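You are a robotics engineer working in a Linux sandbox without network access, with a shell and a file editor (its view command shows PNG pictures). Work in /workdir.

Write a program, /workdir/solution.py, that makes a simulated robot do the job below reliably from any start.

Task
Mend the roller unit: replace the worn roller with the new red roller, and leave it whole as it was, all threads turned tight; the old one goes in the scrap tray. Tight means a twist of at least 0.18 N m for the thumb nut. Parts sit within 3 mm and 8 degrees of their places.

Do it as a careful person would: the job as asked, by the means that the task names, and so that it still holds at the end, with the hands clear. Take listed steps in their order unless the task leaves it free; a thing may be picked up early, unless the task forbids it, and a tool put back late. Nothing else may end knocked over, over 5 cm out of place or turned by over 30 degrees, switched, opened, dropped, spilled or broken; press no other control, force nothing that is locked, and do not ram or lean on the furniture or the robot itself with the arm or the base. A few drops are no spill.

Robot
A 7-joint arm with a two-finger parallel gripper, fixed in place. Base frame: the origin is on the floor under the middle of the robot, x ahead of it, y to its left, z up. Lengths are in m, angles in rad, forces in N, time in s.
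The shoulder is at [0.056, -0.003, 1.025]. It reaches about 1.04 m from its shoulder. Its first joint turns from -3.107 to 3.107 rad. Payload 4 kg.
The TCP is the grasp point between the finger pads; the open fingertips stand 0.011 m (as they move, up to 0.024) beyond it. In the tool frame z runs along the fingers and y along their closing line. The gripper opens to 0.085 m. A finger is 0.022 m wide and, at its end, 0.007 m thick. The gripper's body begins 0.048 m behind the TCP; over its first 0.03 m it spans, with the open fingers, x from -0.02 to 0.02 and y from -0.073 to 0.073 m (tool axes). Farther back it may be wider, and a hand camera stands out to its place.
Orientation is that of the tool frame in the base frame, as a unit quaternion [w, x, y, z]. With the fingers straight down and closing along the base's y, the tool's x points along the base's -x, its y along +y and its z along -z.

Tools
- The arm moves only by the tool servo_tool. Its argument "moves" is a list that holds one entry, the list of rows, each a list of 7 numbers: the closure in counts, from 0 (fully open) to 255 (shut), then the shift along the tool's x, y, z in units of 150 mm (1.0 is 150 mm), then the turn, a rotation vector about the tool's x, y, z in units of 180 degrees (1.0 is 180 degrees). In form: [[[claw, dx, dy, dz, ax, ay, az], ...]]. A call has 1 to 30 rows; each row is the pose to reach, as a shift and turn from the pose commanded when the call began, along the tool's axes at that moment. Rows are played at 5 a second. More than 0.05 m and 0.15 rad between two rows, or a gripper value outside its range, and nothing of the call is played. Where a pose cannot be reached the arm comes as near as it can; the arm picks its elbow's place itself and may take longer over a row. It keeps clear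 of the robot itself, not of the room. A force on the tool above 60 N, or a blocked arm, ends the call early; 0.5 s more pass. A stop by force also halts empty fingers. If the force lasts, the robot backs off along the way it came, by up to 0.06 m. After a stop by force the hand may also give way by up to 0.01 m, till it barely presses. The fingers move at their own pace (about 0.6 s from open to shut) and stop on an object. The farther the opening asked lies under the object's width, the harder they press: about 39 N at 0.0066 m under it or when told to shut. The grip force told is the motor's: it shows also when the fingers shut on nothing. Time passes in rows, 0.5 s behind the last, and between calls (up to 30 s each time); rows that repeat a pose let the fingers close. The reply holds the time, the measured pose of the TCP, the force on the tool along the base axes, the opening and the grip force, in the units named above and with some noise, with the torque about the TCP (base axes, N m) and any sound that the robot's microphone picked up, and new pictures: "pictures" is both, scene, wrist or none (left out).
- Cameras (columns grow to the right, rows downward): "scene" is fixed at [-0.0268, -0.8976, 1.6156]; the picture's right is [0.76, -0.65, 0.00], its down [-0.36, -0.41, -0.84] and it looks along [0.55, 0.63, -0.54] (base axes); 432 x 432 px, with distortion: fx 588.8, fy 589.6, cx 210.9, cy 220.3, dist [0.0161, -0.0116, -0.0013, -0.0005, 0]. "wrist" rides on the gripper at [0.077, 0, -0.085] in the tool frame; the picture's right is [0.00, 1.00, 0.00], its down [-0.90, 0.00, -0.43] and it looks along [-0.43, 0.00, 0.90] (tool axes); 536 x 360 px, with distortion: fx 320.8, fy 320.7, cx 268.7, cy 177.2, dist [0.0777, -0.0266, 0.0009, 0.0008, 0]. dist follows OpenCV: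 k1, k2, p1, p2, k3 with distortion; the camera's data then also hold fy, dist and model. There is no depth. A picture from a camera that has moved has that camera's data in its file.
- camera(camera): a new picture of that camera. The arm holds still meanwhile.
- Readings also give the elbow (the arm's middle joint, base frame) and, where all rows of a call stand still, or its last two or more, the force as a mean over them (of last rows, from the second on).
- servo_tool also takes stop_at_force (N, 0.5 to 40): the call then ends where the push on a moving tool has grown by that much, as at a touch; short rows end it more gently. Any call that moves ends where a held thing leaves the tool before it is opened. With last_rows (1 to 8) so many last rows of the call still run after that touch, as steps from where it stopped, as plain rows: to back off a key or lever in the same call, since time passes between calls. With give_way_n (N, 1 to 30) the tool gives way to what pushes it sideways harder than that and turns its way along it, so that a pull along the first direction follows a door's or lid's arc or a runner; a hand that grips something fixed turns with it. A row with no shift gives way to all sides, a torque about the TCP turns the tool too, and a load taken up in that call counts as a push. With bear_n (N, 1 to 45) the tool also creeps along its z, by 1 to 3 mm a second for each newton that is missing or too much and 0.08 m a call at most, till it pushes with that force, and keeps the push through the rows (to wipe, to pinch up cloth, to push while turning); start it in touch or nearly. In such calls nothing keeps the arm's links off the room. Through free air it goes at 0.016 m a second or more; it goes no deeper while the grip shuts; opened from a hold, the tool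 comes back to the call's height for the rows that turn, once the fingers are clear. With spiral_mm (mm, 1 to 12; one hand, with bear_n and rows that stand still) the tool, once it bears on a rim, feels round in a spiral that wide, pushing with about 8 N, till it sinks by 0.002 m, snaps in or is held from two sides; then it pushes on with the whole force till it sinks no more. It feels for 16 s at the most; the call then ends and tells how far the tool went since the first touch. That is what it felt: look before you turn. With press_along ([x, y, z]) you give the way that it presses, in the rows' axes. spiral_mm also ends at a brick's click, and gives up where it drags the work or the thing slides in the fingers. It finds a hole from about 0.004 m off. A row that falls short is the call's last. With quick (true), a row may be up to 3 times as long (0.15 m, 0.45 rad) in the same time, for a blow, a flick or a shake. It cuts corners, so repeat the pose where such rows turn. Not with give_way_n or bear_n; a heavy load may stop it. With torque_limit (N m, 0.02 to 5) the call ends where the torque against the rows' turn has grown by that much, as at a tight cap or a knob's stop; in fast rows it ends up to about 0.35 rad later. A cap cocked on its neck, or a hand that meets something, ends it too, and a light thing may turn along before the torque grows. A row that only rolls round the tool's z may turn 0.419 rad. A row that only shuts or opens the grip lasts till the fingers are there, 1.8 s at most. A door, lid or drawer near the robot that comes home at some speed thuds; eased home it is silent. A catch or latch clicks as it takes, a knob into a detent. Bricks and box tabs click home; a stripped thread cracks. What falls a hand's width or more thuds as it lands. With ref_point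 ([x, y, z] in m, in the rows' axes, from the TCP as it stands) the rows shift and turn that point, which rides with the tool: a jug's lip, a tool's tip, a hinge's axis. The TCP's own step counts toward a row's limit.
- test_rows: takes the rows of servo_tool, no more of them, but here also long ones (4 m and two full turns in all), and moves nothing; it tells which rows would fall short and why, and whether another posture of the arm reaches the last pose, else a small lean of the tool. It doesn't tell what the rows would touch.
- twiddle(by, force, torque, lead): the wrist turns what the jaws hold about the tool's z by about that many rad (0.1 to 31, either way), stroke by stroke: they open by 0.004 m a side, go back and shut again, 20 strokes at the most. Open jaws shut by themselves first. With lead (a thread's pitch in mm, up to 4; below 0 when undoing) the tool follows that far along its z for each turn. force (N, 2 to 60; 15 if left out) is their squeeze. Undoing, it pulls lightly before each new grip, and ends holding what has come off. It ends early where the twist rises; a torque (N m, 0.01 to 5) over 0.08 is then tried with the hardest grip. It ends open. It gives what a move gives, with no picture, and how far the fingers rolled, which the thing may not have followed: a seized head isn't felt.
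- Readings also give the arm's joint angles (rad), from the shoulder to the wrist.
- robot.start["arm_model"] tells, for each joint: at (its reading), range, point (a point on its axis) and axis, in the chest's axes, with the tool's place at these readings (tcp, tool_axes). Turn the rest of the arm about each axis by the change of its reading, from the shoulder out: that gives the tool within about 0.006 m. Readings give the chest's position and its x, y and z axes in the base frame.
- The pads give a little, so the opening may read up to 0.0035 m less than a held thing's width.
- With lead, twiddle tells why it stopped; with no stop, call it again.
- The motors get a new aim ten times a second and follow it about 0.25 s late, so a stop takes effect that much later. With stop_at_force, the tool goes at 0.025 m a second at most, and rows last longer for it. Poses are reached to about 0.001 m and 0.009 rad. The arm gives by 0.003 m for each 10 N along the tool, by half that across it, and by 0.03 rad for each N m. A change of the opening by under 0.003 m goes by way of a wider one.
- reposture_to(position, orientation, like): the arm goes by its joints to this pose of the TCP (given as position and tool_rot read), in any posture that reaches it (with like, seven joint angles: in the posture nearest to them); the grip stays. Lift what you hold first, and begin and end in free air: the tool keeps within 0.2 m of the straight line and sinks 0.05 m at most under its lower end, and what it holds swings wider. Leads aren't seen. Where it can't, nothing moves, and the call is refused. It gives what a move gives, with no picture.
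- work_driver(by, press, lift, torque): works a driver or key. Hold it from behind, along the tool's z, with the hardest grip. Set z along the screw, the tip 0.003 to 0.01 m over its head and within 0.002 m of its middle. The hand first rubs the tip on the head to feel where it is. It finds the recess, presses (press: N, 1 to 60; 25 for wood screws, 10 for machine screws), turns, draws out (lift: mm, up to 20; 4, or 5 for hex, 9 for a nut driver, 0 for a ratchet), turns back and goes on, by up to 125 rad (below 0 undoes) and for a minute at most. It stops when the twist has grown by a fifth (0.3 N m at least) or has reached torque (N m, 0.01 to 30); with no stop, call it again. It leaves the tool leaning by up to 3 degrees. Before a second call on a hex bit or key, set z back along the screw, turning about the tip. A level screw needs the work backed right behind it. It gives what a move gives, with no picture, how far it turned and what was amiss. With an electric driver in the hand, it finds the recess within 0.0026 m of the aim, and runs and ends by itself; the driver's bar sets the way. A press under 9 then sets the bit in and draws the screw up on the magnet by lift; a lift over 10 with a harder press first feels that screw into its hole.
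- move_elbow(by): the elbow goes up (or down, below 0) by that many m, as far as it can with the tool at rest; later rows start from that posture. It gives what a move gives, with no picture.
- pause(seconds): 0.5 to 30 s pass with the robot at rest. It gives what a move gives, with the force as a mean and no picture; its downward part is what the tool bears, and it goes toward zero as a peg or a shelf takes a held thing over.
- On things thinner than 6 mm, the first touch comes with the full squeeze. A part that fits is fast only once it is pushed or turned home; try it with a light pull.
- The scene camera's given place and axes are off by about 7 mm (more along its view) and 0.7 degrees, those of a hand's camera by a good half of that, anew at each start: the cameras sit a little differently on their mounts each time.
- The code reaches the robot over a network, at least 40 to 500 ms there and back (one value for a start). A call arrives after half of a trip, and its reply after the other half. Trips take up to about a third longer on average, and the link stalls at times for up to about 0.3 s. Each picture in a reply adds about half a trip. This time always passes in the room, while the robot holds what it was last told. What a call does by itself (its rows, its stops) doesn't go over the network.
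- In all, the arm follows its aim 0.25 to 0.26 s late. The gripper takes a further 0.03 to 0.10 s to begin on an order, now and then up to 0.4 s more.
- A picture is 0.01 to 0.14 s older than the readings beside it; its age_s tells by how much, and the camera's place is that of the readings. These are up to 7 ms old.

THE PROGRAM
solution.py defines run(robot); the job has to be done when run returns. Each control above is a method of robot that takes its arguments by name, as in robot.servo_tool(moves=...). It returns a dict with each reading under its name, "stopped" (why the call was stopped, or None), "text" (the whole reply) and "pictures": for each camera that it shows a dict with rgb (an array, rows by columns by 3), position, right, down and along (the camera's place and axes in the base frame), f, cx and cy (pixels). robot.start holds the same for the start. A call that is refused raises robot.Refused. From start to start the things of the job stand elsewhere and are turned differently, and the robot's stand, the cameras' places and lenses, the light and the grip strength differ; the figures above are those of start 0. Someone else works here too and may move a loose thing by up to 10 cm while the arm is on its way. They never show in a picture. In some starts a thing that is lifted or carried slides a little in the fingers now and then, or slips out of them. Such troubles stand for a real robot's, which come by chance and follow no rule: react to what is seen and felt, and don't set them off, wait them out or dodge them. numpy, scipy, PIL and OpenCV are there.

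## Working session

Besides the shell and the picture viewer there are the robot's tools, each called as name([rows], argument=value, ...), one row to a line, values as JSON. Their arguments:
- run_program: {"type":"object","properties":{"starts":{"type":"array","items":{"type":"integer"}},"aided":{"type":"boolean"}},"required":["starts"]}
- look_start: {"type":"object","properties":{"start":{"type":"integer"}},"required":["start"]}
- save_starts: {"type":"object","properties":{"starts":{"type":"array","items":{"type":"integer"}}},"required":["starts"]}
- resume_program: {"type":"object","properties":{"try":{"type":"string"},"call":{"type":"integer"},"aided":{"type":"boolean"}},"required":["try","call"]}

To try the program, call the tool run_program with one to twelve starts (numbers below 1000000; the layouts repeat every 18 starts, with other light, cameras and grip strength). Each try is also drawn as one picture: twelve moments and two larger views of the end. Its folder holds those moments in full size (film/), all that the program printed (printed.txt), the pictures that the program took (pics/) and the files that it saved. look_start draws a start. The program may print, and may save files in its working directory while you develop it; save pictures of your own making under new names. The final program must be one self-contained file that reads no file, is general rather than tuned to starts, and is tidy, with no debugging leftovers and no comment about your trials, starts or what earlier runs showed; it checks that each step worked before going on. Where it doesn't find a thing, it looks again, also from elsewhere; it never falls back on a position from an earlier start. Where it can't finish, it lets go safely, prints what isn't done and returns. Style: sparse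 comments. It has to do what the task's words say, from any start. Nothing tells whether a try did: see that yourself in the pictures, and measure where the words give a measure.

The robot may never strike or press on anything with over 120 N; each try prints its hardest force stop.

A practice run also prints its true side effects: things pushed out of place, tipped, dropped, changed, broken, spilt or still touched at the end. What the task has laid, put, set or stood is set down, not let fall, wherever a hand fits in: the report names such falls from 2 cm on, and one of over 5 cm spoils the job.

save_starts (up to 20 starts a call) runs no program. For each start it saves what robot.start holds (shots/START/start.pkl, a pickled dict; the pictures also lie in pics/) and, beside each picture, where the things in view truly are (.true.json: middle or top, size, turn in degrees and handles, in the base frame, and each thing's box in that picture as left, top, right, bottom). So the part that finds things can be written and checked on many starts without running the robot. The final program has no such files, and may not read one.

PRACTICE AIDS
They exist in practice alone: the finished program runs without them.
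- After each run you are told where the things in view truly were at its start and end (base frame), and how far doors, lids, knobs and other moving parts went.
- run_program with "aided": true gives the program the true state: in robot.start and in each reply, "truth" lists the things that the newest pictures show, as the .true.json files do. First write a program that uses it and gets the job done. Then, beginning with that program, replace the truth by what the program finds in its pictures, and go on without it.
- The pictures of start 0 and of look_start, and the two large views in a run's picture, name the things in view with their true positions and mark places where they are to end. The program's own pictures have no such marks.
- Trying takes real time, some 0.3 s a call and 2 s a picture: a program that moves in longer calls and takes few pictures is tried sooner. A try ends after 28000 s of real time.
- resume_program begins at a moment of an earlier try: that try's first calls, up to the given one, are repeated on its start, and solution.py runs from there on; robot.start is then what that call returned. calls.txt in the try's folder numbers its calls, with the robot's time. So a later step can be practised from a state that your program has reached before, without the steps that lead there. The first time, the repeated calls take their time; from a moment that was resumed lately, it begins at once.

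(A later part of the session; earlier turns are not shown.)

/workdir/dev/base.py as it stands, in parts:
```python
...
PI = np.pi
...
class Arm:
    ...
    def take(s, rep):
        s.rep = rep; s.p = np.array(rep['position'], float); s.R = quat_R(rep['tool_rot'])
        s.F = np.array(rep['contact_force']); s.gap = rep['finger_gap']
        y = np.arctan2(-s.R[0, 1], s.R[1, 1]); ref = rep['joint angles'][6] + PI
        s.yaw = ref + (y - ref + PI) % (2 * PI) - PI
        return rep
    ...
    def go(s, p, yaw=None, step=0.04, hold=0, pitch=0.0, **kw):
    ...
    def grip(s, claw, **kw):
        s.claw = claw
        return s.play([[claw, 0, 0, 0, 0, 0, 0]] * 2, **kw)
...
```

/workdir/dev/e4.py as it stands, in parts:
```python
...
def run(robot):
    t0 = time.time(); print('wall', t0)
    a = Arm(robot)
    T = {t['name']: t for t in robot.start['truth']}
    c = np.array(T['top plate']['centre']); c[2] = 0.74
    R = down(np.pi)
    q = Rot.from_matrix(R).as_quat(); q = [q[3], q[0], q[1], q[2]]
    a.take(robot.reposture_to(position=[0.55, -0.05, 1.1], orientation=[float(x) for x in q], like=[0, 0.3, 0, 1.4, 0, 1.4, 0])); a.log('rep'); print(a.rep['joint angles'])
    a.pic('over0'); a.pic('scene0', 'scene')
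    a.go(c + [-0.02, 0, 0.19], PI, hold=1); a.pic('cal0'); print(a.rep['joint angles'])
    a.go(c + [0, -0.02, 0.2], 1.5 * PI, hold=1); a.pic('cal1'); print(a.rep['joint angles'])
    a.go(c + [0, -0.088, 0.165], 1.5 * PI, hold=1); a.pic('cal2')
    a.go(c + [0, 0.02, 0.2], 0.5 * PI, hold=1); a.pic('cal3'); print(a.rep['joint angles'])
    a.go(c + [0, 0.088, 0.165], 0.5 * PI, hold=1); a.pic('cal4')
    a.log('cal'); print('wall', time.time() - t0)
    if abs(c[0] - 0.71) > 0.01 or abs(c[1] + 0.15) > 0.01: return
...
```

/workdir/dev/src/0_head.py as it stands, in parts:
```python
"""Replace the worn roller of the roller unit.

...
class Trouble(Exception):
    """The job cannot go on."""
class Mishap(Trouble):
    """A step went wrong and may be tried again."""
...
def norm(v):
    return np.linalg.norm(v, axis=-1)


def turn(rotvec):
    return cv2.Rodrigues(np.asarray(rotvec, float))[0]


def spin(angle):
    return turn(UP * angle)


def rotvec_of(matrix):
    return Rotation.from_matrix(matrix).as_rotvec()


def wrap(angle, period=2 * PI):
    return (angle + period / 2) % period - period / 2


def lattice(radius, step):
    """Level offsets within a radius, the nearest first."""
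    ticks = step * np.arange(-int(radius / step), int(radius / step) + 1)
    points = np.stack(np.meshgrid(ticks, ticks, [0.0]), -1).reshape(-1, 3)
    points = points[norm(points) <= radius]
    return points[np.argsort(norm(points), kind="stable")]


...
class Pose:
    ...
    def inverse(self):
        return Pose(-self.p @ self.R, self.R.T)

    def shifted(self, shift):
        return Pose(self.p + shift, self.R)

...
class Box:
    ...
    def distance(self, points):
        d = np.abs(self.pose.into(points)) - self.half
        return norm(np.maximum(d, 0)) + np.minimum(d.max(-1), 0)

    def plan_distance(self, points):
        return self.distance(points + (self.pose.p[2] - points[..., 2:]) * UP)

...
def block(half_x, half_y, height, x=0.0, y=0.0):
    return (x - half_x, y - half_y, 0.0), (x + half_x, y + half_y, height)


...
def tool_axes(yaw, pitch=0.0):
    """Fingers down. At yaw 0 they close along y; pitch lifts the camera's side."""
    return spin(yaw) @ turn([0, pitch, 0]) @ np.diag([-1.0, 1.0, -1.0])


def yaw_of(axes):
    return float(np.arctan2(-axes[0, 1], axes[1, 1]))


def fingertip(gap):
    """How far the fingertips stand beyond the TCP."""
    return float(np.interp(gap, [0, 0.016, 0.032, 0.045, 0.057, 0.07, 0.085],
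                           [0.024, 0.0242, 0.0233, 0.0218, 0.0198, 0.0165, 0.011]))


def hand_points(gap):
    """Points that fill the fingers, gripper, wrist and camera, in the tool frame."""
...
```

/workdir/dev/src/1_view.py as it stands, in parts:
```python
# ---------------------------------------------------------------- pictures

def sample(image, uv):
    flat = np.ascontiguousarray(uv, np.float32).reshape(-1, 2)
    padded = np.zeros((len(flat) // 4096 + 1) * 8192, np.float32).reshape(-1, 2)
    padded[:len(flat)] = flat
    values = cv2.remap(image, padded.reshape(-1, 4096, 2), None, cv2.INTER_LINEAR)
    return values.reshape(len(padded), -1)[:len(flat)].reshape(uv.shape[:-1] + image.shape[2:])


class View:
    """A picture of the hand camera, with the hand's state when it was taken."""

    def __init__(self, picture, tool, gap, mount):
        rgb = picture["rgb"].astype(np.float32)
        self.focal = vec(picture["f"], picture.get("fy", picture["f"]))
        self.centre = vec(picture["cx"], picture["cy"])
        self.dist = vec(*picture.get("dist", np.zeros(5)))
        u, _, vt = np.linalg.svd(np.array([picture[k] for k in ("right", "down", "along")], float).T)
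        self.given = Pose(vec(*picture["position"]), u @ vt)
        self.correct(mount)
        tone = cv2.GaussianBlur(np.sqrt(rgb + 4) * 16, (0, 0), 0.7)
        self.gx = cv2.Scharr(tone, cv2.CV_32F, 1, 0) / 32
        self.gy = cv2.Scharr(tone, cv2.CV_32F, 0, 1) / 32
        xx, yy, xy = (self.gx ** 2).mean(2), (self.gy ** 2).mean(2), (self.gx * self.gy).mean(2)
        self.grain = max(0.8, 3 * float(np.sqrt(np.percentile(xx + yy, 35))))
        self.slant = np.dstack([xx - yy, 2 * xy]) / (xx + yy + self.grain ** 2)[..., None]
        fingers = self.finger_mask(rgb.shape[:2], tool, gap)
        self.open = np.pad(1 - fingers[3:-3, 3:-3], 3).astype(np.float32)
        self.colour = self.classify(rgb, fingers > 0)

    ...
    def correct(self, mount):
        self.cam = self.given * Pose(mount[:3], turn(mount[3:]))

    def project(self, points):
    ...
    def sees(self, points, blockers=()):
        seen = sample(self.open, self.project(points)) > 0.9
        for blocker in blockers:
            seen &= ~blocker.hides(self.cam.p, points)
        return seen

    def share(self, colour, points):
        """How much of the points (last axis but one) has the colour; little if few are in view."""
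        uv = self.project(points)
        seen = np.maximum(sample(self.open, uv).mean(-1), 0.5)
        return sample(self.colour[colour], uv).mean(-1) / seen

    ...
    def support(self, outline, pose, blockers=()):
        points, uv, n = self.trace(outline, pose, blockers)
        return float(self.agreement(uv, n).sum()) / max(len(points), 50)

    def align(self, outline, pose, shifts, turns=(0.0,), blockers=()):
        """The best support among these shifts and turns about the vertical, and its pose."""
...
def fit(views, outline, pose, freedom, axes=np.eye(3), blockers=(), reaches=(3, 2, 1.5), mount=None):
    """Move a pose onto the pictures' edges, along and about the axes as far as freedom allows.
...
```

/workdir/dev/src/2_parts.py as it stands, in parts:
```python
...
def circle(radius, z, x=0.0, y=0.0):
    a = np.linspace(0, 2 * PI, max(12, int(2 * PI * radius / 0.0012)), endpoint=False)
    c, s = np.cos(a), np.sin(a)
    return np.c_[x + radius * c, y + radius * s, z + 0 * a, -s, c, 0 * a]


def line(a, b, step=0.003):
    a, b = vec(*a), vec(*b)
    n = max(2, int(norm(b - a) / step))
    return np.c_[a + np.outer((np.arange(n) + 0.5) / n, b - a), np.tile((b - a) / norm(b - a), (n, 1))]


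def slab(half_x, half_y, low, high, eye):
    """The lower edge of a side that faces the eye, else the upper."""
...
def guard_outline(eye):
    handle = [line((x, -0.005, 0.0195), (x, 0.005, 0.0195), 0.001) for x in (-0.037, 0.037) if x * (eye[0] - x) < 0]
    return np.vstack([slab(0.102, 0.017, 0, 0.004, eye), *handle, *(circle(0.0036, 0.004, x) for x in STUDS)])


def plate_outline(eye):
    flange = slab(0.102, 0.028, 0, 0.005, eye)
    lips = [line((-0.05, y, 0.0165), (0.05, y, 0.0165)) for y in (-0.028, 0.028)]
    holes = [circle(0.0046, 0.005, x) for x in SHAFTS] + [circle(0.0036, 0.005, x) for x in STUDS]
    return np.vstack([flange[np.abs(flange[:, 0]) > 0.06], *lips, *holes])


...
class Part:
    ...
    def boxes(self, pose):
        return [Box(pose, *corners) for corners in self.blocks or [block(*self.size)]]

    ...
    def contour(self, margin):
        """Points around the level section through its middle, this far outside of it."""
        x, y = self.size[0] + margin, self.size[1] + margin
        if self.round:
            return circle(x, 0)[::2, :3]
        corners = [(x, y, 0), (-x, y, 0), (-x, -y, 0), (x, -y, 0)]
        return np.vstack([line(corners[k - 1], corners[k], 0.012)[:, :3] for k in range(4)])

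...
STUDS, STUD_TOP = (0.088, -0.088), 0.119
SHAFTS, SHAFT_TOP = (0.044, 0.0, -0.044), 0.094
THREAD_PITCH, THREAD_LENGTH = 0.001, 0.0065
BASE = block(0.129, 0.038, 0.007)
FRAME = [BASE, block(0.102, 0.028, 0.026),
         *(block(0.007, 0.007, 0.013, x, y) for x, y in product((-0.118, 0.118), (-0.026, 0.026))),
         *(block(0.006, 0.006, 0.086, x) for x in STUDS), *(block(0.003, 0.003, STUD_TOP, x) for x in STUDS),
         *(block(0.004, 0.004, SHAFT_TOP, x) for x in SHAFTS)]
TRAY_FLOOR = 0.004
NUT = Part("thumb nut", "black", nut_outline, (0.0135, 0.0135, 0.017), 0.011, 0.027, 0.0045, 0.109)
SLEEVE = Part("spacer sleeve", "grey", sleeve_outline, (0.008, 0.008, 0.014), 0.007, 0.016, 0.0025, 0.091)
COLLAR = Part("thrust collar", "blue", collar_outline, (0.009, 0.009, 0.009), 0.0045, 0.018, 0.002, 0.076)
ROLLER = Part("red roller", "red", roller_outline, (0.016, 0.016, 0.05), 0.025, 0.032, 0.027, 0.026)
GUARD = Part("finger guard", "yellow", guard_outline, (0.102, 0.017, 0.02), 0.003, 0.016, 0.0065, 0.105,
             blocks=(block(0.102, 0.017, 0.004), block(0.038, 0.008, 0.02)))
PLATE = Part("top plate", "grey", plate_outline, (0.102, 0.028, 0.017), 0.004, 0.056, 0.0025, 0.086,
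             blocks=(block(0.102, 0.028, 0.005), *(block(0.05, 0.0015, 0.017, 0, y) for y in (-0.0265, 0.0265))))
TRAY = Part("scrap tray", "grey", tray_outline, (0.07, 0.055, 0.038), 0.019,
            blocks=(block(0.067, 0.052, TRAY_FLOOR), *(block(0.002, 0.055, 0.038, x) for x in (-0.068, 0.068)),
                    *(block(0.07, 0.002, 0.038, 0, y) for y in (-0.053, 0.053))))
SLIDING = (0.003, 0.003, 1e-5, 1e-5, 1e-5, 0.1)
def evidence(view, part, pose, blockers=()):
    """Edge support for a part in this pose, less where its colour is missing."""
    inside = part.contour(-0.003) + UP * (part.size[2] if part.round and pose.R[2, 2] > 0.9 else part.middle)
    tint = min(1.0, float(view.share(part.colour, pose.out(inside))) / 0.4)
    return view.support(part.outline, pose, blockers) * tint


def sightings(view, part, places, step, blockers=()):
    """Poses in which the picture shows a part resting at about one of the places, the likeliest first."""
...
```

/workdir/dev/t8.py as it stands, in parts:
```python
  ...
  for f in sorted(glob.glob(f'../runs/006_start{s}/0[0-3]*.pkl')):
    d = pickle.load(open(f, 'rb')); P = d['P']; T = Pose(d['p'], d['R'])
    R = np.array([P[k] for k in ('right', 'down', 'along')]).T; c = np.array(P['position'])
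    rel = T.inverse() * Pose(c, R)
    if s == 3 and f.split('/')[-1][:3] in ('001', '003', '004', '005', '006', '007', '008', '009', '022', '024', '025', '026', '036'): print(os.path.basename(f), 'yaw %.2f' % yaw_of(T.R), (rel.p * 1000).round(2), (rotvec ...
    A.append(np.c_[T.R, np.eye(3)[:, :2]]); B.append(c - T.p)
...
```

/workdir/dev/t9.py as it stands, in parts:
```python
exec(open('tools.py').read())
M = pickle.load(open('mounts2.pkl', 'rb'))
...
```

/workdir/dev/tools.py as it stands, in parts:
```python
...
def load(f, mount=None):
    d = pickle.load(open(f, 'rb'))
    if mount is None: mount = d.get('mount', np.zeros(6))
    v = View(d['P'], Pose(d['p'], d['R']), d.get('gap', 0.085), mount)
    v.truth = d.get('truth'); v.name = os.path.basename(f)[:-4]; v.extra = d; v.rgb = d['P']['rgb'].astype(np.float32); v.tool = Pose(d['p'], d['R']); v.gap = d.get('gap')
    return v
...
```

```bash
cd /workdir/dev; python - <<'EOF'
import re
s = open('src/1_view.py').read()
s = s.replace('''    """A picture of the hand camera, with the hand's state when it was taken."""

    def __init__(self, picture, tool, gap, mount):''', '''    """A picture of the hand camera; eye is that camera's pose in the tool frame."""

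    def __init__(self, picture, tool, gap, eye):''')
s = s.replace('''        u, _, vt = np.linalg.svd(np.array([picture[k] for k in ("right", "down", "along")], float).T)
        self.given = Pose(vec(*picture["position"]), u @ vt)
        self.correct(mount)
''', '''        self.cam = self.given = tool * eye
''')
s = s.replace('''class View:''', '''def camera_pose(picture):
    u, _, vt = np.linalg.svd(np.array([picture[k] for k in ("right", "down", "along")], float).T)
    return Pose(vec(*picture["position"]), u @ vt)


class View:''')
open('src/1_view.py', 'w').write(s)
s = open('src/2_parts.py').read()
s = s.replace('''    handle = [line((x, -0.005, 0.0195), (x, 0.005, 0.0195), 0.001) for x in (-0.037, 0.037) if x * (eye[0] - x) < 0]
    return np.vstack([slab(0.102, 0.017, 0, 0.004, eye), *handle, *(circle(0.0036, 0.004, x) for x in STUDS)])''',
'''    handle = slab(0.0375, 0.006, 0.005, 0.019, eye)
    holes = [circle(0.0036, 0.004, x) for x in STUDS]
    return np.vstack([slab(0.102, 0.017, 0, 0.004, eye), handle[handle[:, 3] == 0], *holes])''')
s = s.replace('''    holes = [circle(0.0046, 0.005, x) for x in SHAFTS] + [circle(0.0036, 0.005, x) for x in STUDS]
    return np.vstack([flange[np.abs(flange[:, 0]) > 0.06], *lips, *holes])''', '''    holes = [circle(0.0046, 0.005, x) for x in SHAFTS] + [circle(0.0036, 0.005, x) for x in STUDS]
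    return np.vstack([flange[np.abs(flange[:, 0]) > 0.06], *lips, *holes])''')
open('src/2_parts.py', 'w').write(s)
s = open('tools.py').read()
s = s.replace('''    if mount is None: mount = d.get('mount', np.zeros(6))
    v = View(d['P'], Pose(d['p'], d['R']), d.get('gap', 0.085), mount)
''', '''    T = Pose(d['p'], d['R'])
    eye = mount if isinstance(mount, Pose) else Pose(*d['eye']) if 'eye' in d else T.inverse() * camera_pose(d['P'])
    v = View(d['P'], T, d.get('gap', 0.085), eye)
''')
open('tools.py', 'w').write(s)
EOF
cat > src/3_arm.py <<'EOF'
# ---------------------------------------------------------------- the arm

SHUT = 0.0
SWING = 2.6     # how far the wrist turns either way from its middle


class Arm:
    """Moves are paths of states: position, unwrapped yaw, and tilt from the vertical."""

    def __init__(self, robot):
        self.robot = robot
        self.shoulder = vec(*robot.start["arm_model"]["joints"][0]["point"]) if False else vec(0.056, -0.003, 1.025)
        self.holding = 0.0
        self.read(robot.start)
        self.opening = self.gap
        self.eye = self.pose.inverse() * camera_pose(robot.start["pictures"]["wrist"])

    def read(self, reply):
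        w, x, y, z = reply["tool_rot"]
        self.pose = Pose(vec(*reply["position"]), Rotation.from_quat([x, y, z, w]).as_matrix())
        self.gap = reply["finger_gap"]
        self.now = self.state(self.pose, reply["joint angles"][6])
        if self.holding and self.gap < 0.4 * self.holding:
            self.holding = 0.0
            raise Mishap("it slipped out of the fingers")
        return reply.get("stopped")

    def middle_yaw(self, position):
        x, y, _ = position - self.shoulder
        return PI + np.arctan2(y, x)

    def state(self, pose, wrist=0.0):
        near = self.middle_yaw(pose.p) + wrist
        yaw = near + wrap(yaw_of(pose.R) - near)
        return np.r_[pose.p, yaw, rotvec_of(tool_axes(yaw).T @ pose.R)]

    @staticmethod
    def pose_of(state):
        return Pose(state[:3], tool_axes(state[3]) @ turn(state[4:]))

    def reaches(self, pose):
        return (0.24 < norm((pose.p - self.shoulder)[:2]) < 0.86
                and abs(wrap(yaw_of(pose.R) - self.middle_yaw(pose.p))) < SWING + 0.15)

    def play(self, rows, **options):
        claw = float(np.clip(255 * (1 - self.opening / WIDEST), 0, 255))
        rows = [[claw, *map(float, shift / 0.15), *map(float, angles / PI)] for shift, angles in rows]
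        self.reply = self.robot.servo_tool(moves=[rows], **options)
        return self.read(self.reply)

    def stay(self, count=1, **options):
        return self.play([(np.zeros(3), np.zeros(3))] * count, **options)

    def follow(self, states, step=0.025, **options):
        """Returns why the arm stopped early, if it did."""
        path = []
        for a, b in zip([self.now, *states], states):
            count = np.ceil(max(1, norm(b[:3] - a[:3]) / step, norm(b[3:] - a[3:]) / 0.12))
            path += list(np.linspace(a, b, int(count) + 1)[1:])
        for first in range(0, len(path), 24):
            steps = [self.pose.inverse() * self.pose_of(state) for state in path[first:first + 24]]
            stopped = self.play([(s.p, rotvec_of(s.R)) for s in steps], **options)
            if stopped:
                return stopped
        return None

    def feel(self, goal, force, step=0.002):
        """Move till the goal or a touch; True at a touch."""
        return bool(self.follow([self.state(goal, self.now[3] - self.middle_yaw(goal.p))], step, stop_at_force=force))

    def settle(self, goal):
        for _ in range(4):
            if norm(self.pose.p - goal.p) < 0.0005 and norm(rotvec_of(self.pose.R.T @ goal.R)) < 0.007:
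                return
            if self.follow([self.state(goal)], 0.01):
                raise Mishap("the hand met something")

    def fingers(self, opening):
        self.holding, self.opening = 0.0, opening
        self.stay(2)

    def roll(self, yaw, opening, rise=0.0, **options):
        """Set the fingers, then turn them to this yaw about their own axis."""
        count = int(np.ceil(abs(yaw - self.now[3]) / 0.41))
        shares = np.linspace(0, 1, count + 1)[int(opening == self.opening and count > 0):]
        self.opening = opening
        return self.play([(-UP * rise * k, UP * (self.now[3] - yaw) * k) for k in shares], **options)

    def look(self):
        self.stay(pictures="wrist")
        return View(self.reply["pictures"]["wrist"], self.pose, self.gap, self.eye)

    def unfold(self, position):
        """Take up the working posture: elbow up, with the wrist free to turn either way."""
        x, y, z, w = Rotation.from_matrix(tool_axes(PI / 2)).as_quat()
        self.read(self.robot.reposture_to(position=list(position), orientation=[float(q) for q in (w, x, y, z)],
                                          like=[0.0, 0.3, 0.0, 1.3, 0.0, 1.5, -1.57]))

    def twiddle(self, **options):
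        reply = self.robot.twiddle(**options)
        stopped = self.read(reply)
        self.opening = self.gap
        return stopped, reply


EOF
cat > src/4_bench.py <<'EOF'
# ---------------------------------------------------------------- the bench

class Bench:
    """What stands where. Ground never seen as bare bench counts as a steep, high obstacle."""

    CELL = 0.004

    def __init__(self, level):
        self.level = level
        self.unit = None
        self.parts = []
        self.fixed = []
        self.cells = np.stack(np.meshgrid(np.arange(0.1, 1.2, self.CELL), np.arange(-0.8, 0.8, self.CELL), [0.0],
                                          indexing="ij"), -1)[:, :, 0]
        self.inland = np.full(self.cells.shape[:2], -1.0, np.float32)

    def chart(self, views):
        points = self.cells + UP * self.level
        bare = np.max([sample(view.colour["bench"], view.project(points)) for view in views], axis=0) > 0.9
        for box in self.obstacles():
            bare |= box.plan_distance(points) < 0.025
        bare = cv2.medianBlur(bare.astype(np.uint8), 5)
        self.inland = self.CELL * (cv2.distanceTransform(1 - bare, cv2.DIST_L2, 5)
                                   - cv2.distanceTransform(bare, cv2.DIST_L2, 5))

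    def bare_around(self, points):
        """How far the known bench reaches around each point; below 0 off it."""
        return -sample(self.inland, (points[..., 1::-1] - self.cells[0, 0, 1::-1]) / self.CELL)

    def obstacles(self, without=None):
        placed = [part for part in self.parts if part is not without and part.pose and not part.lost]
        return self.fixed + [box for part in placed for box in part.boxes(part.pose)]

    def headroom(self, points, margin, obstacles):
        """The least height of the points above whatever stands within the margin of them."""
        ground = self.level + np.clip(4 * (margin - self.bare_around(points)), 0, 0.29)
        for box in obstacles:
            ground = np.where(box.plan_distance(points) < margin, np.maximum(ground, box.top), ground)
        return (points[..., 2] - ground).min(-1)

    def places(self, part, near, radius, step):
        """Where the part could rest: on the bench, or on any broad flat top."""
        obstacles = self.obstacles(part)
        grid = lattice(radius, step) + vec(near[0], near[1], self.level)
        places = [grid[self.bare_around(grid) > -0.01]]
        for box in obstacles:
            if part.round and box.half[0] > 0.05 and box.half[1] > 0.015:
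                places.append(grid[box.plan_distance(grid) < 0] + UP * (box.top - self.level))
        places = np.vstack(places)
        for box in obstacles:
            places = places[box.distance(places + UP * 0.003) > 0.002]
        return places

    def seat(self, part):
        return self.unit * Pose(vec(part.station, 0, part.seat), np.eye(3))


EOF
cat > src/5_job.py <<'EOF'
# ---------------------------------------------------------------- the job

BENCH_HEIGHT = 0.74     # a first guess; the bench is then felt
ATTEMPTS = 9
FOUND = 0.45            # evidence for a loose part
SEATED = 0.3            # evidence for a part on its studs, which hide some of it
TIGHT = 0.3             # N m; the task asks for 0.18 at least
PITCHES = (np.radians(-35), np.radians(55))


class Job:
    def __init__(self, robot):
        self.arm = Arm(robot)
        self.bench = Bench(BENCH_HEIGHT)
        self.nuts = [replace(NUT, name=f"{side} thumb nut", station=x, berth=(1.6 * x, 0.185))
                     for side, x in zip(("left", "right"), STUDS)]
        self.sleeves = [replace(SLEEVE, name=f"{side} spacer sleeve", station=x, berth=(1.55 * x, 0.125))
                        for side, x in zip(("left", "right"), STUDS)]
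        self.guard = replace(GUARD, berth=(0.0, 0.21))
        self.plate = replace(PLATE, berth=(0.0, 0.13))
        self.collar = replace(COLLAR, berth=(-0.14, 0.075))
        self.worn = replace(ROLLER, name="worn roller", colour="brown", berth=(0.0, 0.13))
        self.new = replace(ROLLER, berth=(0.0, 0.13))
        self.tray = replace(TRAY)
        self.bench.parts = [*self.nuts, *self.sleeves, self.guard, self.plate, self.collar,
                            self.worn, self.new, self.tray]
        self.carried, self.grip = None, None

    def steps(self):
        def strip(part):
            return f"take off the {part.name}", lambda: self.transfer(part, self.is_aside, self.park)

        def refit(part):
            return f"fit the {part.name}", lambda: self.transfer(part, self.is_seated, self.insert)

        def tighten(nut):
            return f"tighten the {nut.name}", lambda: self.tighten(nut)

        return [("find the unit, the tray and the red roller", self.survey),
                *map(strip, [*self.nuts, self.guard, *self.sleeves, self.plate]),
                ("tell which roller is worn", self.find_worn), strip(self.collar),
                ("put the worn roller in the scrap tray",
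                 lambda: self.transfer(self.worn, self.is_in_tray, self.scrap)),
                *map(refit, [self.new, self.collar, self.plate, *self.sleeves[::-1], self.guard, *self.nuts[::-1]]),
                *map(tighten, self.nuts),
                ("check the finished unit", self.inspect)]

    # ------------------------------------------------------------ getting about

    @property
    def held(self):
        return self.carried if self.arm.holding else None

    def hand_and_load(self):
        points = hand_points(max(self.arm.gap, self.arm.opening))
        return np.vstack([points, self.held.points(self.grip)]) if self.held else points

    def travel(self, goal):
        """Go to the goal, or as low over it as is safe, clearing everything on the way."""
        arm, bench = self.arm, self.bench
        start, end = arm.now, arm.state(goal)
        count = int(max(1, norm(end[:2] - start[:2]) / 0.02, norm(end[3:] - start[3:]) / 0.11)) + 2
        states, body = np.linspace(start, end, count), self.hand_and_load()
        points = np.array([arm.pose_of(state).out(body) for state in states])
        room = np.minimum(bench.headroom(points, 0.018, bench.obstacles(self.held)) - 0.008,
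                          points[..., 2].min(1) - bench.level - 0.058)
        heights = states[:, 2] + np.maximum(-room, 0)
        lowest = heights[-1]
        heights = np.max([heights, np.r_[heights[1:], 0], np.r_[0, heights[:-1]]], axis=0)
        states[:, 2] = np.minimum(np.maximum.accumulate(heights), np.maximum.accumulate(heights[::-1])[::-1])
        if arm.follow([*states, np.r_[end[:2], lowest, end[3:]]], 0.022 if self.held else 0.03):
            arm.follow([arm.now + np.r_[0.02 * UP, np.zeros(4)]], 0.005)
            raise Mishap("the hand met something on its way")

    def view_from(self, position, yaw):
        self.travel(Pose(position, tool_axes(yaw)))
        return self.arm.look()

    def view_of_unit(self, x, y, z, turned=0.0):
        return self.view_from(self.bench.unit.out([x, y, z]), self.bench.unit.heading + turned)

    def lower(self, goal, slack):
        """Sink towards the goal, slowly for the last of the slack. True if something is touched."""
        if self.arm.pose.p[2] > goal.p[2] + slack + 0.004 and self.arm.feel(goal.shifted(UP * slack), 4, 0.004):
            return True
        return self.arm.feel(goal, 3, 0.0015)

    # ------------------------------------------------------------ the survey

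    def survey(self):
        arm, bench = self.arm, self.bench
        arm.fingers(WIDEST)
        arm.unfold((0.52, 0.0, bench.level + 0.38))
        views = []
        for x, yaw in ((0.55, PI / 2), (0.66, 1.5 * PI)):
            for y in np.linspace(0.3, -0.54, 5) * np.sin(yaw):
                arm.follow([arm.state(Pose(vec(x, y, bench.level + 0.38), tool_axes(yaw)))], 0.035)
                views.append(arm.look())
            if self.find_unit(views) and self.find_loose(self.tray, views):
                break
        else:
            raise Trouble("the roller unit or the scrap tray is not to be seen")
        self.find_loose(self.new, views)
        bench.chart(views)
        self.feel_bench()
        views += self.calibrate(views)
        for part in (self.tray, self.new):
            self.find_loose(part, views)
        bench.chart(views)
        if not self.new.pose:
            self.new.pose, self.new.lost = bench.unit, True
            self.locate(self.new)

    def on_bare_bench(self, view, part, pose):
        """Tells a thing on the bench from its picture on the leaflet."""
        return view.share("bench", pose.out(part.contour(0.02))) > 0.4

    def find_unit(self, views):
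        bench, found = self.bench, []
        footprint = replace(GUARD, size=(0.129, 0.04, 0))
        for view in views:
            below = vec(*view.cam.p[:2], bench.level + GUARD.seat)
            for _, pose in sightings(view, self.guard, below + lattice(0.4, 0.004), 0.004)[:3]:
                rough = Pose(pose.p - UP * GUARD.seat, spin(pose.heading % PI))
                score, unit = view.align(unit_outline, rough, lattice(0.012, 0.001), np.linspace(-0.03, 0.03, 5))
                if score > 0.4 and self.on_bare_bench(view, footprint, unit):
                    found.append((score * view.sees(unit.out(footprint.contour(0))).mean(), unit))
        if found:
            self.place_unit(max(found, key=lambda item: item[0])[1])
        return bool(found)

    def place_unit(self, unit, rollers=SHAFTS):
        bench = self.bench
        bench.unit = unit
        bench.fixed = [Box(unit, *corners) for corners in FRAME + [block(0.012, 0.012, 0.085, x) for x in rollers]]
        for part in (*self.nuts, *self.sleeves, self.guard, self.plate):
            part.pose = bench.seat(part)

    def find_loose(self, part, views):
        step, found = 0.008, []
        for view in views:
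            places = self.bench.places(part, view.cam.p, 0.45, step)
            places = places[places[:, 2] < self.bench.level + 0.001]
            for score, pose in sightings(view, part, places, step, self.bench.obstacles(part))[:3]:
                if score > FOUND and self.on_bare_bench(view, part, pose):
                    found.append((score * view.sees(pose.out(part.contour(0))).mean(), pose))
        if found:
            part.pose = max(found, key=lambda item: item[0])[1]
        return bool(found)

    def feel_bench(self):
        arm, bench = self.arm, self.bench
        axes = tool_axes(bench.unit.heading)
        probe = Pose(UP * fingertip(0), axes)
        goal = probe.shifted(self.free_spot(self.sleeves[0], np.eye(3), [(probe, 0.03)]))
        arm.fingers(SHUT)
        self.travel(goal)
        if not self.lower(goal.shifted(-UP * 0.015), 0.025):
            raise Trouble("the bench is not where it seemed to be")
        arm.stay(8, bear_n=3)
        bench.level = arm.pose.p[2] - fingertip(0)
        arm.feel(arm.pose.shifted(UP * 0.06), 20, 0.005)
        arm.fingers(WIDEST)

    def calibrate(self, earlier):
        """Views from all round give the unit's place and the error of the camera's mount."""
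        bench = self.bench
        unit = Pose(vec(*bench.unit.p[:2], bench.level), bench.unit.R)
        views = [self.view_of_unit(*place) for place in ((-0.05, 0, 0.2), (0.088, 0, 0.165), (0, 0.02, 0.19, PI / 2),
                                                         (-0.088, 0, 0.165, PI), (0.05, 0, 0.2, PI))]
        mount = np.zeros(6)
        for _ in range(2):
            seen = [view.align(unit_outline, unit, lattice(0.016, 0.0006), np.linspace(-0.03, 0.03, 7))[1]
                    for view in views]
            slopes = np.vstack([np.c_[np.eye(2), -view.cam.R[:2]] for view in views] + [0.1 * np.eye(5)[2:]])
            shifts = np.concatenate([(pose.p - unit.p)[:2] for pose in seen] + [np.zeros(3)])
            solved = np.linalg.lstsq(slopes, shifts, rcond=None)[0]
            mount[:3] += solved[2:]
            unit = Pose(unit.p + vec(*solved[:2], 0), spin(np.median([pose.heading for pose in seen])))
            unit = fit(views, unit_outline, unit, (0.01, 0.01, 0.0003, 1e-6, 1e-6, 0.03),
                       reaches=(6, 4, 2.5, 1.5, 1.5), mount=mount)
            if min(view.support(unit_outline, unit) for view in views) > 0.7:
                break
        else:
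            raise Trouble("the views of the unit do not agree")
        self.arm.eye *= Pose(mount[:3], turn(mount[3:]))
        for view in earlier:
            view.correct(mount)
        bench.level = unit.p[2]
        self.place_unit(unit)
        return views

    def find_worn(self):
        bench = self.bench
        self.arm.fingers(WIDEST)
        for place in ((0.02, 0, 0.17), (-0.02, 0, 0.17, PI), (0, 0.02, 0.17, PI / 2)):
            view = self.view_of_unit(*place)
            rim = circle(0.0135, self.worn.seat + self.worn.size[2])[:, :3]
            brown = [view.share("brown", bench.unit.out(rim + vec(x, 0, 0))) for x in SHAFTS]
            if max(brown) > 0.5 and max(brown) - sorted(brown)[1] > 0.25:
                break
        else:
            raise Trouble("no roller looks worn")
        station = SHAFTS[int(np.argmax(brown))]
        del bench.fixed[len(FRAME) + SHAFTS.index(station)]
        self.worn.station = self.new.station = self.collar.station = station
        self.worn.pose, self.collar.pose = bench.seat(self.worn), bench.seat(self.collar)

    # ------------------------------------------------------------ finding a part

    def over_seat(self, part, within=0.003):
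        seat = self.bench.seat(part)
        return part.upright and norm((part.pose.p - seat.p)[:2]) < within and part.pose.p[2] > seat.p[2] - 0.004

    def is_seated(self, part):
        return self.over_seat(part) and part.pose.p[2] < self.bench.seat(part).p[2] + 0.002

    def is_aside(self, part):
        away = Box(self.bench.unit, *BASE).plan_distance(part.points(part.pose)).min()
        return part.upright and away > 0.02 and part.pose.p[2] < self.bench.level + 0.002

    def is_in_tray(self, part):
        floor = self.tray.boxes(self.tray.pose)[0]
        return floor.plan_distance(part.pose.out(UP * part.middle)) < -0.008

    def locate(self, part):
        """Bring the part's pose up to date; the open hand ends above it."""
        if self.over_seat(part, 0.03) and self.see_on_studs(part):
            return
        if not part.lost and not self.over_seat(part) and self.see_loose(part, part.pose):
            return
        part.lost, near, step = True, part.pose.p, 0.008 if part.round else 0.004
        for view in self.lookouts(near):
            places = self.bench.places(part, self.arm.pose.p, 0.3, step)
            for score, pose in sightings(view, part, places, step, self.bench.obstacles(part))[:2]:
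                if score > 0.8 * FOUND and self.see_loose(part, pose):
                    return
        raise Trouble(f"the {part.name} is not to be found")

    def lookouts(self, near):
        """Views of a place from three sides, then of the bench further and further from it."""
        bench = self.bench
        self.arm.fingers(WIDEST)
        spots = vec(*near[:2], bench.level + 0.2) + lattice(0.8, 0.15)
        spots = spots[(bench.bare_around(spots) > 0) | (norm((spots - near)[:, :2]) < 0.01)]
        for k, spot in enumerate(spots):
            for turned in (0, PI, PI / 2) if k == 0 else (PI * (k % 2),):
                goal = Pose(spot, tool_axes(bench.unit.heading + turned))
                if self.arm.reaches(goal):
                    self.travel(goal)
                    yield self.arm.look()

    def see_on_studs(self, part):
        """Look whether the part sits on its studs, at its seat or anywhere above it."""
        seat = self.bench.seat(part)
        rises = np.outer(np.arange(0, self.stud_top(part) - part.seat + 0.002, 0.0005), UP)
        self.arm.fingers(part.width + 0.014)
        for turned in (0, PI):
            grasp = self.grasp_pose(part, seat, seat.heading + turned)
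            self.travel(grasp.shifted(UP * 0.035))
            view = self.arm.look()
            rough = [view.align(part.outline, seat.shifted(shift), rises) for shift in lattice(0.0008, 0.0007)]
            pose = max(rough, key=lambda item: item[0] - 3 * (item[1].p[2] - seat.p[2]))[1]
            pose = fit([view], part.outline, Pose(vec(*seat.p[:2], pose.p[2]), seat.R),
                       (0.0002, 0.0002, 0.002, 1e-5, 1e-5, 0.003))
            if evidence(view, part, pose) > SEATED:
                part.pose, part.lost = pose, False
                return True
        return False

    def stud_top(self, part):
        return SHAFT_TOP if part.round and part.station in SHAFTS else STUD_TOP

    def see_loose(self, part, guess):
        """Look closely at the place where a loose part is thought to be."""
        bench, obstacles = self.bench, self.bench.obstacles(part)
        for _ in range(3):
            grasp, opening = self.choose_grasp(part, guess)
            self.arm.fingers(max(opening, 0.04))
            self.travel(grasp.shifted(UP * 0.03))
            view = self.arm.look()
            pose = view.align(part.outline, guess, lattice(0.005, 0.0006), blockers=obstacles)[1]
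            pose = fit([view], part.outline, pose, SLIDING, blockers=obstacles)
            found = [(evidence(view, part, pose, obstacles), pose)]
            if found[0][0] < 0.65 or part.lost:
                step = 0.008 if part.round else 0.004
                found += sightings(view, part, bench.places(part, guess.p, 0.025, step), step, obstacles)
            score, pose = max(found, key=lambda item: item[0])
            if score < FOUND:
                return False
            if not part.round:
                pose = Pose(pose.p, spin(part.pose.heading + wrap(pose.heading - part.pose.heading, PI)))
            if norm(pose.p - guess.p) < 0.008 and pose.R[:, 2] @ guess.R[:, 2] > 0.95:
                part.pose, part.lost = pose, False
                return True
            guess = pose
        return False

    # ------------------------------------------------------------ picking up

    def grasp_pose(self, part, pose, yaw, pitch=0.0, width=None, higher=0.0):
        axes, tip = tool_axes(yaw, pitch), fingertip(width or part.width)
        if pose.R[2, 2] > 0.9:
            return Pose(pose.p + UP * (part.tips + higher + tip), axes)
        middle = pose.out(UP * part.middle)
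        height = part.size[0] if abs(pose.R[2, 2]) < 0.5 else part.size[2] / 2
        middle[2] = part.points(pose)[:, 2].min() + height
        ahead = -0.002 * np.sign(pitch)
        depth = (height - 0.0015 - higher - (0.011 - abs(ahead)) * abs(np.sin(pitch))) / np.cos(pitch)
        return Pose(middle - axes @ vec(ahead, 0, tip - min(depth, 0.014)), axes)

    def choose_grasp(self, part, pose):
        """The grasp from above that keeps clearest of the neighbours, and its opening."""
        bench, obstacles = self.bench, self.bench.obstacles(part)
        if abs(pose.R[2, 2]) < 0.5:
            ways = [(pose.heading + k * PI / 2, part.width if k % 2 else part.size[2]) for k in (1, -1, 0, 2)]
        elif part.round:
            ways = [(bench.unit.heading + a, part.width) for a in sorted(np.arange(-12, 12) * PI / 12, key=abs)]
        else:
            ways = [(yaw, part.width) for yaw in sorted((pose.heading, pose.heading + PI),
                                                        key=lambda yaw: abs(wrap(yaw - bench.unit.heading)))]
        best = None
        for margin, spare, higher in ((0.01, 0.014, 0), (0.004, 0.012, 0), (0.002, 0.007, 0), (0.001, 0.005, 0.003),
                                      (0.001, 0.005, 0.4 * part.size[0] if part.round else 0.006)):
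            for yaw, width in ways:
                grasp = self.grasp_pose(part, pose, yaw, 0.0, width, higher)
                if self.arm.reaches(grasp):
                    room = bench.headroom(grasp.out(hand_points(width + spare)), margin, obstacles)
                    if room > 0.0005:
                        return grasp, width + spare
                    if best is None or room > best[0]:
                        best = (room, grasp, width + spare)
        if best is None:
            raise Trouble(f"the {part.name} is out of reach")
        return best[1:]

    def close_on(self, part, grasp, opening):
        arm = self.arm
        arm.fingers(opening)
        if norm((arm.pose.p - grasp.p)[:2]) > 0.004 or norm(rotvec_of(arm.pose.R.T @ grasp.R)) > 0.05:
            self.travel(grasp)
        if arm.feel(grasp.shifted(UP * 0.002), 6, 0.004):
            arm.feel(arm.pose.shifted(UP * 0.03), 20, 0.005)
            raise Mishap("the fingers met something on the way down")
        arm.settle(grasp)
        arm.fingers(SHUT)
        if not opening - 0.018 < arm.gap < opening - 0.002:
            arm.fingers(opening)
            raise Mishap("the fingers did not close on it")

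    def take_hold(self, part, grasp):
        if part.round and not part.lying:
            part.pose = Pose(part.pose.p, spin(yaw_of(grasp.R) - part.pose.heading) @ part.pose.R)
        self.carried, self.grip = part, grasp.inverse() * part.pose
        self.grip.p += (grasp.p - self.arm.pose.p) @ grasp.R * vec(1, 0, 1)
        self.arm.holding = self.arm.gap

    def pick(self, part):
        if not self.over_seat(part):
            grasp, opening = self.choose_grasp(part, part.pose)
            self.close_on(part, grasp, opening)
            self.take_hold(part, grasp)
            return self.lift(0.02)
        if part.is_nut:
            self.unscrew(part)
        else:
            grasp = self.grasp_pose(part, part.pose, self.bench.unit.heading)
            self.close_on(part, grasp, part.width + 0.014)
            self.take_hold(part, grasp)
        self.lift(self.bench.level + self.stud_top(part) + 0.008 - (self.arm.pose * self.grip).p[2])

    def lift(self, height):
        start = self.arm.pose
        for force in (8, 12, 16):
            if not self.arm.feel(start.shifted(UP * height), force, 0.004):
                return
        self.arm.feel(start, 5)
        self.arm.fingers(self.arm.gap + 0.012)
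        raise Mishap("it does not lift off")

    # ------------------------------------------------------------ setting down

    def free_spot(self, part, axes, hands, shunned=()):
        """The spot nearest the part's berth with room for it and for these hand poses around it."""
        bench, obstacles = self.bench, self.bench.obstacles(part)
        # The parts that are fitted again must leave the hand room as well.
        obstacles.append(Box(bench.unit, *block(0.104, 0.03, 0.126)))
        body = part.points(Pose(np.zeros(3), axes))
        body[:, 2] += 0.001 - body[:, 2].min()
        hand = np.vstack([pose.out(hand_points(opening)) for pose, opening in hands])
        spots = bench.unit.out([*part.berth, 0]) + lattice(0.45, 0.0125)
        for spot in spots[bench.bare_around(spots) > 0.04]:
            if (all(self.arm.reaches(pose.shifted(spot)) for pose, _ in hands)
                    and all(norm(spot - other) > 0.06 for other in shunned)
                    and Box(bench.unit, *BASE).plan_distance(body + spot).min() > 0.028
                    and bench.headroom(body + spot, 0.02, obstacles) > 0
                    and bench.headroom(hand + spot, 0.012, obstacles) > -0.001):
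                return spot
        raise Trouble(f"there is no room for the {part.name}")

    def set_down(self, part, goal, level):
        """Lower the held part at the goal till it rests, and let go. False if something is in the way."""
        arm = self.arm
        self.travel(goal)
        goal = goal.shifted(UP * (level - goal.out(self.hand_and_load())[:, 2].min()))
        touched = self.lower(goal.shifted(-UP * 0.008), 0.018)
        if not touched or arm.pose.p[2] > goal.p[2] + 0.018:
            arm.feel(arm.pose.shifted(UP * 0.03), 20, 0.005)
            return False
        part.pose = arm.pose * self.grip
        part.pose.R = min((spin(part.pose.heading) @ turn([k * PI / 2, 0, 0]) for k in range(4)),
                          key=lambda axes: norm(rotvec_of(axes.T @ part.pose.R)))
        part.pose.p[2] += level - part.points(part.pose)[:, 2].min()
        arm.fingers(arm.gap + 0.012)
        arm.feel(arm.pose.shifted(UP * 0.025), 15, 0.005)
        return True

    def park(self, part):
        bench, now = self.bench, self.arm.pose * self.grip
        heading = bench.unit.heading + (PI / 2 if part.lying else 0)
        level = spin(-part.pose.heading) @ part.pose.R
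        for axes in (spin(heading) @ level, spin(heading + PI) @ level):
            hand = Pose(-axes[:, 2] * part.middle * vec(1, 1, 0), axes) * self.grip.inverse()
            if self.arm.reaches(hand.shifted(bench.unit.out([*part.berth, 0]))):
                break
        rest = Pose(-axes[:, 2] * part.middle * vec(1, 1, 0), axes)
        rest.p[2] -= part.points(rest)[:, 2].min()
        hands = [(rest * self.grip.inverse(), self.arm.gap + 0.014)]
        if not part.upright:
            hands += [(self.grasp_pose(part, rest, bench.unit.heading, pitch), part.width + 0.014) for pitch in PITCHES]
        shunned = []
        for _ in range(3):
            shunned.append(self.free_spot(part, axes, hands, shunned))
            if self.set_down(part, hands[0][0].shifted(shunned[-1]), bench.level):
                return
        raise Trouble(f"the {part.name} cannot be set down")

    def stand_up(self, part):
        """Turn a fallen part by a quarter: grip it with the hand leaning one way, set it down leaning the other."""
        bench, opening = self.bench, part.width + 0.012
        yaw = bench.unit.heading
        if part.lying:
            yaw += wrap(part.pose.heading + PI / 2 - yaw, PI)
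        pitches = PITCHES if (turn(spin(yaw)[:, 1] * PI / 2) @ part.pose.R)[2, 2] > -0.5 else PITCHES[::-1]
        grasp, upended = (self.grasp_pose(part, part.pose, yaw, pitch) for pitch in pitches)
        hand = np.vstack([pose.out(hand_points(opening)) for pose in (grasp, upended)])
        if (abs(yaw - bench.unit.heading) > 0.5 or part.points(part.pose)[:, 2].min() > bench.level + 0.002
                or bench.headroom(hand, 0.006, bench.obstacles(part)) < 0):
            self.pick(part)
            return self.park(part)
        self.close_on(part, grasp, opening)
        self.take_hold(part, grasp)
        self.lift(0.02)
        if not self.set_down(part, upended, bench.level):
            raise Mishap("there is no room to stand it up")

    def scrap(self, part):
        bench, tray = self.bench, self.tray
        for view in self.tray_views():
            places = bench.places(tray, tray.pose.p, 0.15, 0.008)
            found = sightings(view, tray, places, 0.008, bench.obstacles(tray)[:len(bench.fixed)])
            if found and found[0][0] > FOUND and view.sees(found[0][1].out(tray.contour(0))).mean() > 0.7:
                tray.pose = found[0][1]
                break
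        else:
            raise Trouble("the scrap tray is not to be found")
        # The fingers open along the tray's length.
        yaws = [tray.pose.heading + side * PI / 2 for side in (-1, 1)]
        yaw = min(yaws, key=lambda yaw: abs(wrap(yaw - self.arm.middle_yaw(tray.pose.p))))
        goal = Pose(tray.pose.p + UP * (TRAY_FLOOR + 0.05), tool_axes(yaw))
        if not self.set_down(part, goal, bench.level + TRAY_FLOOR):
            raise Mishap("it does not go into the tray")

    def tray_views(self):
        heading = self.bench.unit.heading
        for x, y, turned in ((0, 0, 0), (-0.08, 0, 0), (0.08, 0, 0), (0, 0, PI), (0, 0.08, PI / 2)):
            yield self.view_from(self.tray.pose.p + self.bench.unit.R @ vec(x, y, 0.19), heading + turned)

    # ------------------------------------------------------------ fitting

    def gauge(self, part):
        """Look how the part sits in the fingers. True if it has not slid."""
        arm = self.arm
        view, expected = arm.look(), arm.pose * self.grip
        tilt = 0.03 if part.size[0] > 0.015 else 0.002
        middle = Pose(UP * part.middle, np.eye(3))
        pose = fit([view], part.outline, expected, (0.002, 0.0003, 0.0001, 0.002, tilt, 0.004), axes=arm.pose.R,
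                   reaches=(4, 2.5, 1.5))
        if evidence(view, part, pose) < 0.35:
            return False
        slid = norm((pose * middle).p - (expected * middle).p)
        if slid > 0.0015 or abs(rotvec_of(expected.R.T @ pose.R)[1]) > 0.04:
            return False
        self.grip = arm.pose.inverse() * pose
        return True

    def insert(self, part):
        arm, bench = self.arm, self.bench
        seat = bench.seat(part)
        if part.is_nut:
            seat.R = spin(arm.middle_yaw(seat.p) + SWING)
        top = bench.level + self.stud_top(part)
        self.travel(seat * self.grip.inverse())
        if not self.gauge(part):
            raise Mishap("it has slid in the fingers")
        goal = seat * self.grip.inverse()
        arm.settle(goal.shifted(UP * (top + 0.004 - seat.p[2])))
        rest = THREAD_LENGTH if part.is_nut else 0.0
        for spiral in (2.5, 4, None):
            touched = arm.feel(goal.shifted(UP * (rest - 0.004)), 5, 0.001 if part.is_nut else 0.002)
            if arm.pose.p[2] - goal.p[2] < rest + (0.002 if part.is_nut else 0.003):
                break
            if spiral is None:
                arm.feel(goal.shifted(UP * (top + 0.008 - seat.p[2])), 20, 0.004)
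                raise Mishap("it does not go onto its studs")
            arm.stay(2, bear_n=8, spiral_mm=spiral)
        if part.is_nut:
            self.screw_on(part)
        else:
            arm.fingers(part.width + 0.014)
        part.pose = bench.seat(part)

    # ------------------------------------------------------------ the nuts

    def nut_comes_away(self):
        """A light pull: a nut on its thread stops the hand at once."""
        start = self.arm.pose
        self.arm.feel(start.shifted(UP * 0.009), 6, 0.001)
        return self.arm.pose.p[2] - start.p[2] > 0.006

    def nut_grasp(self, nut, side):
        seat = self.bench.seat(nut)
        pose = Pose(vec(*seat.p[:2], nut.pose.p[2]), seat.R)
        return self.grasp_pose(nut, pose, self.arm.middle_yaw(seat.p) + side * SWING)

    def wind_back(self, nut, side):
        """Let go of the nut, and turn the open hand to one end of the wrist's swing."""
        self.arm.holding = 0.0
        self.arm.roll(self.arm.middle_yaw(nut.pose.p) + side * SWING, nut.width + 0.012)
        self.arm.follow([self.arm.state(self.nut_grasp(nut, side))])

    def unscrew(self, nut):
        arm, rise = self.arm, THREAD_PITCH * SWING / PI
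        highest = self.bench.seat(nut).p[2] + THREAD_LENGTH
        self.close_on(nut, self.nut_grasp(nut, -1), nut.width + 0.014)
        for _ in range(16):
            arm.roll(arm.middle_yaw(nut.pose.p) + SWING, SHUT, rise)
            if arm.gap < 0.8 * nut.width:
                raise Mishap("the fingers lost the nut")
            nut.pose.p[2] = min(nut.pose.p[2] + rise, highest)
            self.take_hold(nut, self.nut_grasp(nut, 1))
            if self.nut_comes_away():
                return
            self.wind_back(nut, -1)
        raise Trouble(f"the {nut.name} does not come off")

    def screw_on(self, nut):
        arm, sink = self.arm, THREAD_PITCH * SWING / PI
        seat, middle = self.bench.seat(nut), arm.middle_yaw(arm.pose.p)
        start = arm.pose
        for _ in range(3):
            arm.roll(middle - SWING, SHUT, bear_n=5, torque_limit=0.25)
            if not self.nut_comes_away():
                break
            arm.roll(middle + SWING, SHUT)
            arm.settle(start.shifted(UP * 0.005))
            arm.feel(start.shifted(-UP * 0.003), 5, 0.001)
        else:
            raise Mishap("it does not take to its thread")
        nut.pose = seat.shifted(UP * (THREAD_LENGTH - sink))
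        for _ in range(12):
            self.wind_back(nut, 1)
            if arm.roll(middle - SWING, nut.width - 0.003, -sink, torque_limit=0.12):
                break
            nut.pose.p[2] = max(nut.pose.p[2] - sink, seat.p[2])
        arm.fingers(nut.width + 0.014)

    def tighten(self, nut):
        """Turn the nut till it resists with the full twist, and again from a fresh grip."""
        arm, grasp = self.arm, self.nut_grasp(nut, 0)
        arm.fingers(nut.width + 0.014)
        self.travel(grasp)
        if arm.feel(grasp, 6, 0.004):
            raise Trouble(f"the fingers do not go over the {nut.name}")
        firm = 0
        for _ in range(6):
            self.wind_back(nut, 0)
            arm.settle(grasp)
            stopped, reply = arm.twiddle(by=6, force=15, torque=TIGHT, lead=1000 * THREAD_PITCH)
            firm = firm + 1 if "rose to the torque" in str(stopped) else 0
            if firm == 2:
                return
        raise Trouble(f"the {nut.name} does not get tight")

    # ------------------------------------------------------------ putting it together

    def transfer(self, part, arrived, deliver):
        """Look, then do what the part needs next, till it is seen where it belongs."""
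        for _ in range(ATTEMPTS):
            try:
                if self.held:
                    self.park(part)
                self.locate(part)
                if arrived(part):
                    return
                if part.upright or deliver == self.scrap:
                    self.pick(part)
                    deliver(part)
                else:
                    self.stand_up(part)
            except Mishap as mishap:
                print(f"{part.name}: {mishap}")
                if self.carried and not self.held and self.arm.opening == SHUT:
                    part.pose, part.lost = Pose((self.arm.pose * self.grip).p, spin(part.pose.heading)), True
        raise Trouble(f"the {part.name} did not get there in {ATTEMPTS} attempts")

    def inspect(self):
        self.arm.fingers(self.arm.gap + 0.004)
        self.travel(self.arm.pose.shifted(UP * 0.05))
        self.arm.fingers(WIDEST)
        for place in ((0, 0.02, 0.19, PI / 2), (0, 0, 0.2), (0, 0, 0.2, PI)):
            if self.view_of_unit(*place).support(unit_outline, self.bench.unit) > 0.6:
                return
        raise Trouble("the unit does not look as it did")

    def withdraw(self):
        """Set down whatever is held, and take the hand clear."""
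        arm = self.arm
        try:
            if self.held:
                self.park(self.held)
        except (Trouble, arm.robot.Refused):
            if self.held:
                arm.feel(Pose(vec(*arm.pose.p[:2], self.bench.level), arm.pose.R), 3, 0.003)
        arm.fingers(max(arm.opening, min(arm.gap + 0.012, WIDEST)))
        arm.feel(Pose(vec(*arm.pose.p[:2], max(arm.pose.p[2], self.bench.level + 0.3)), arm.pose.R), 20, 0.005)


def run(robot):
    job = Job(robot)
    steps = job.steps()
    try:
        while steps:
            steps[0][1]()
            print("done:", steps.pop(0)[0])
    except (Trouble, robot.Refused) as trouble:
        print("Stopped:", trouble)
        print("Not done:", "; ".join(name for name, _ in steps))
    job.withdraw()
EOF
python - <<'EOF'
import pickle
for s in (0, 1, 5, 9, 16):
    S = pickle.load(open(f'/workdir/shots/{s}/start.pkl', 'rb')); print(str(S['arm_model'])[:330], S['chest position'])
EOF
```

```text
{'at': [-0.94963, 0.06161, 0.04922, 1.58197, -0.00314, 1.49819, -2.14274], 'range': [[-3.05433, 3.05433], [-2.19911, 2.19911], [-3.05433, 3.05433], [0.03491, 2.53073], [-3.05433, 3.05433], [-2.04204, 2.04204], [-3.05433, 3.05433]], 'point': [[0.06, 0.0, -0.1284], [0.0556, -0.0031, 0.0], [0.058, -0.0174, 0.21], [0.0709, -0.0245,  [-0.0, -0.0001, 1.0247]
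{'at': [-0.97704, 0.23265, 0.00262, 1.52699, -0.0007, 1.38178, -2.16142], 'range': [[-3.05433, 3.05433], [-2.19911, 2.19911], [-3.05433, 3.05433], [0.03491, 2.53073], [-3.05433, 3.05433], [-2.04204, 2.04204], [-3.05433, 3.05433]], 'point': [[0.06, 0.0, -0.1284], [0.0555, -0.003, 0.0], [0.0774, -0.0468, 0.2047], [0.1098, -0.0834, [-0.0, 0.0001, 1.0247]
{'at': [-0.07575, 0.20735, 0.50667, 1.37078, -0.10018, 1.58877, -2.56965], 'range': [[-3.05433, 3.05433], [-2.19911, 2.19911], [-3.05433, 3.05433], [0.03491, 2.53073], [-3.05433, 3.05433], [-2.04204, 2.04204], [-3.05433, 3.05433]], 'point': [[0.06, 0.0, -0.1284], [0.0596, -0.0054, 0.0], [0.1023, -0.015, 0.2059], [0.1489, -0.0129 [0.0001, 0.0001, 1.0247]
{'at': [0.0555, 0.2632, 0.53582, 1.49784, -0.13474, 1.41738, -2.65552], 'range': [[-3.05433, 3.05433], [-2.19911, 2.19911], [-3.05433, 3.05433], [0.03491, 2.53073], [-3.05433, 3.05433], [-2.04204, 2.04204], [-3.05433, 3.05433]], 'point': [[0.06, 0.0, -0.1284], [0.0603, -0.0054, 0.0], [0.1153, -0.0087, 0.2031], [0.1728, 0.0, 0.40 [0.0, 0.0001, 1.0248]
{'at': [0.48573, 0.23422, -0.15795, 1.29119, 0.03648, 1.61844, 2.5035], 'range': [[-3.05433, 3.05433], [-2.19911, 2.19911], [-3.05433, 3.05433], [0.03491, 2.53073], [-3.05433, 3.05433], [-2.04204, 2.04204], [-3.05433, 3.05433]], 'point': [[0.06, 0.0, -0.1284], [0.0625, -0.0048, 0.0], [0.1087, 0.0124, 0.2046], [0.148, 0.0403, 0.4 [0.0, -0.0001, 1.0247]
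```

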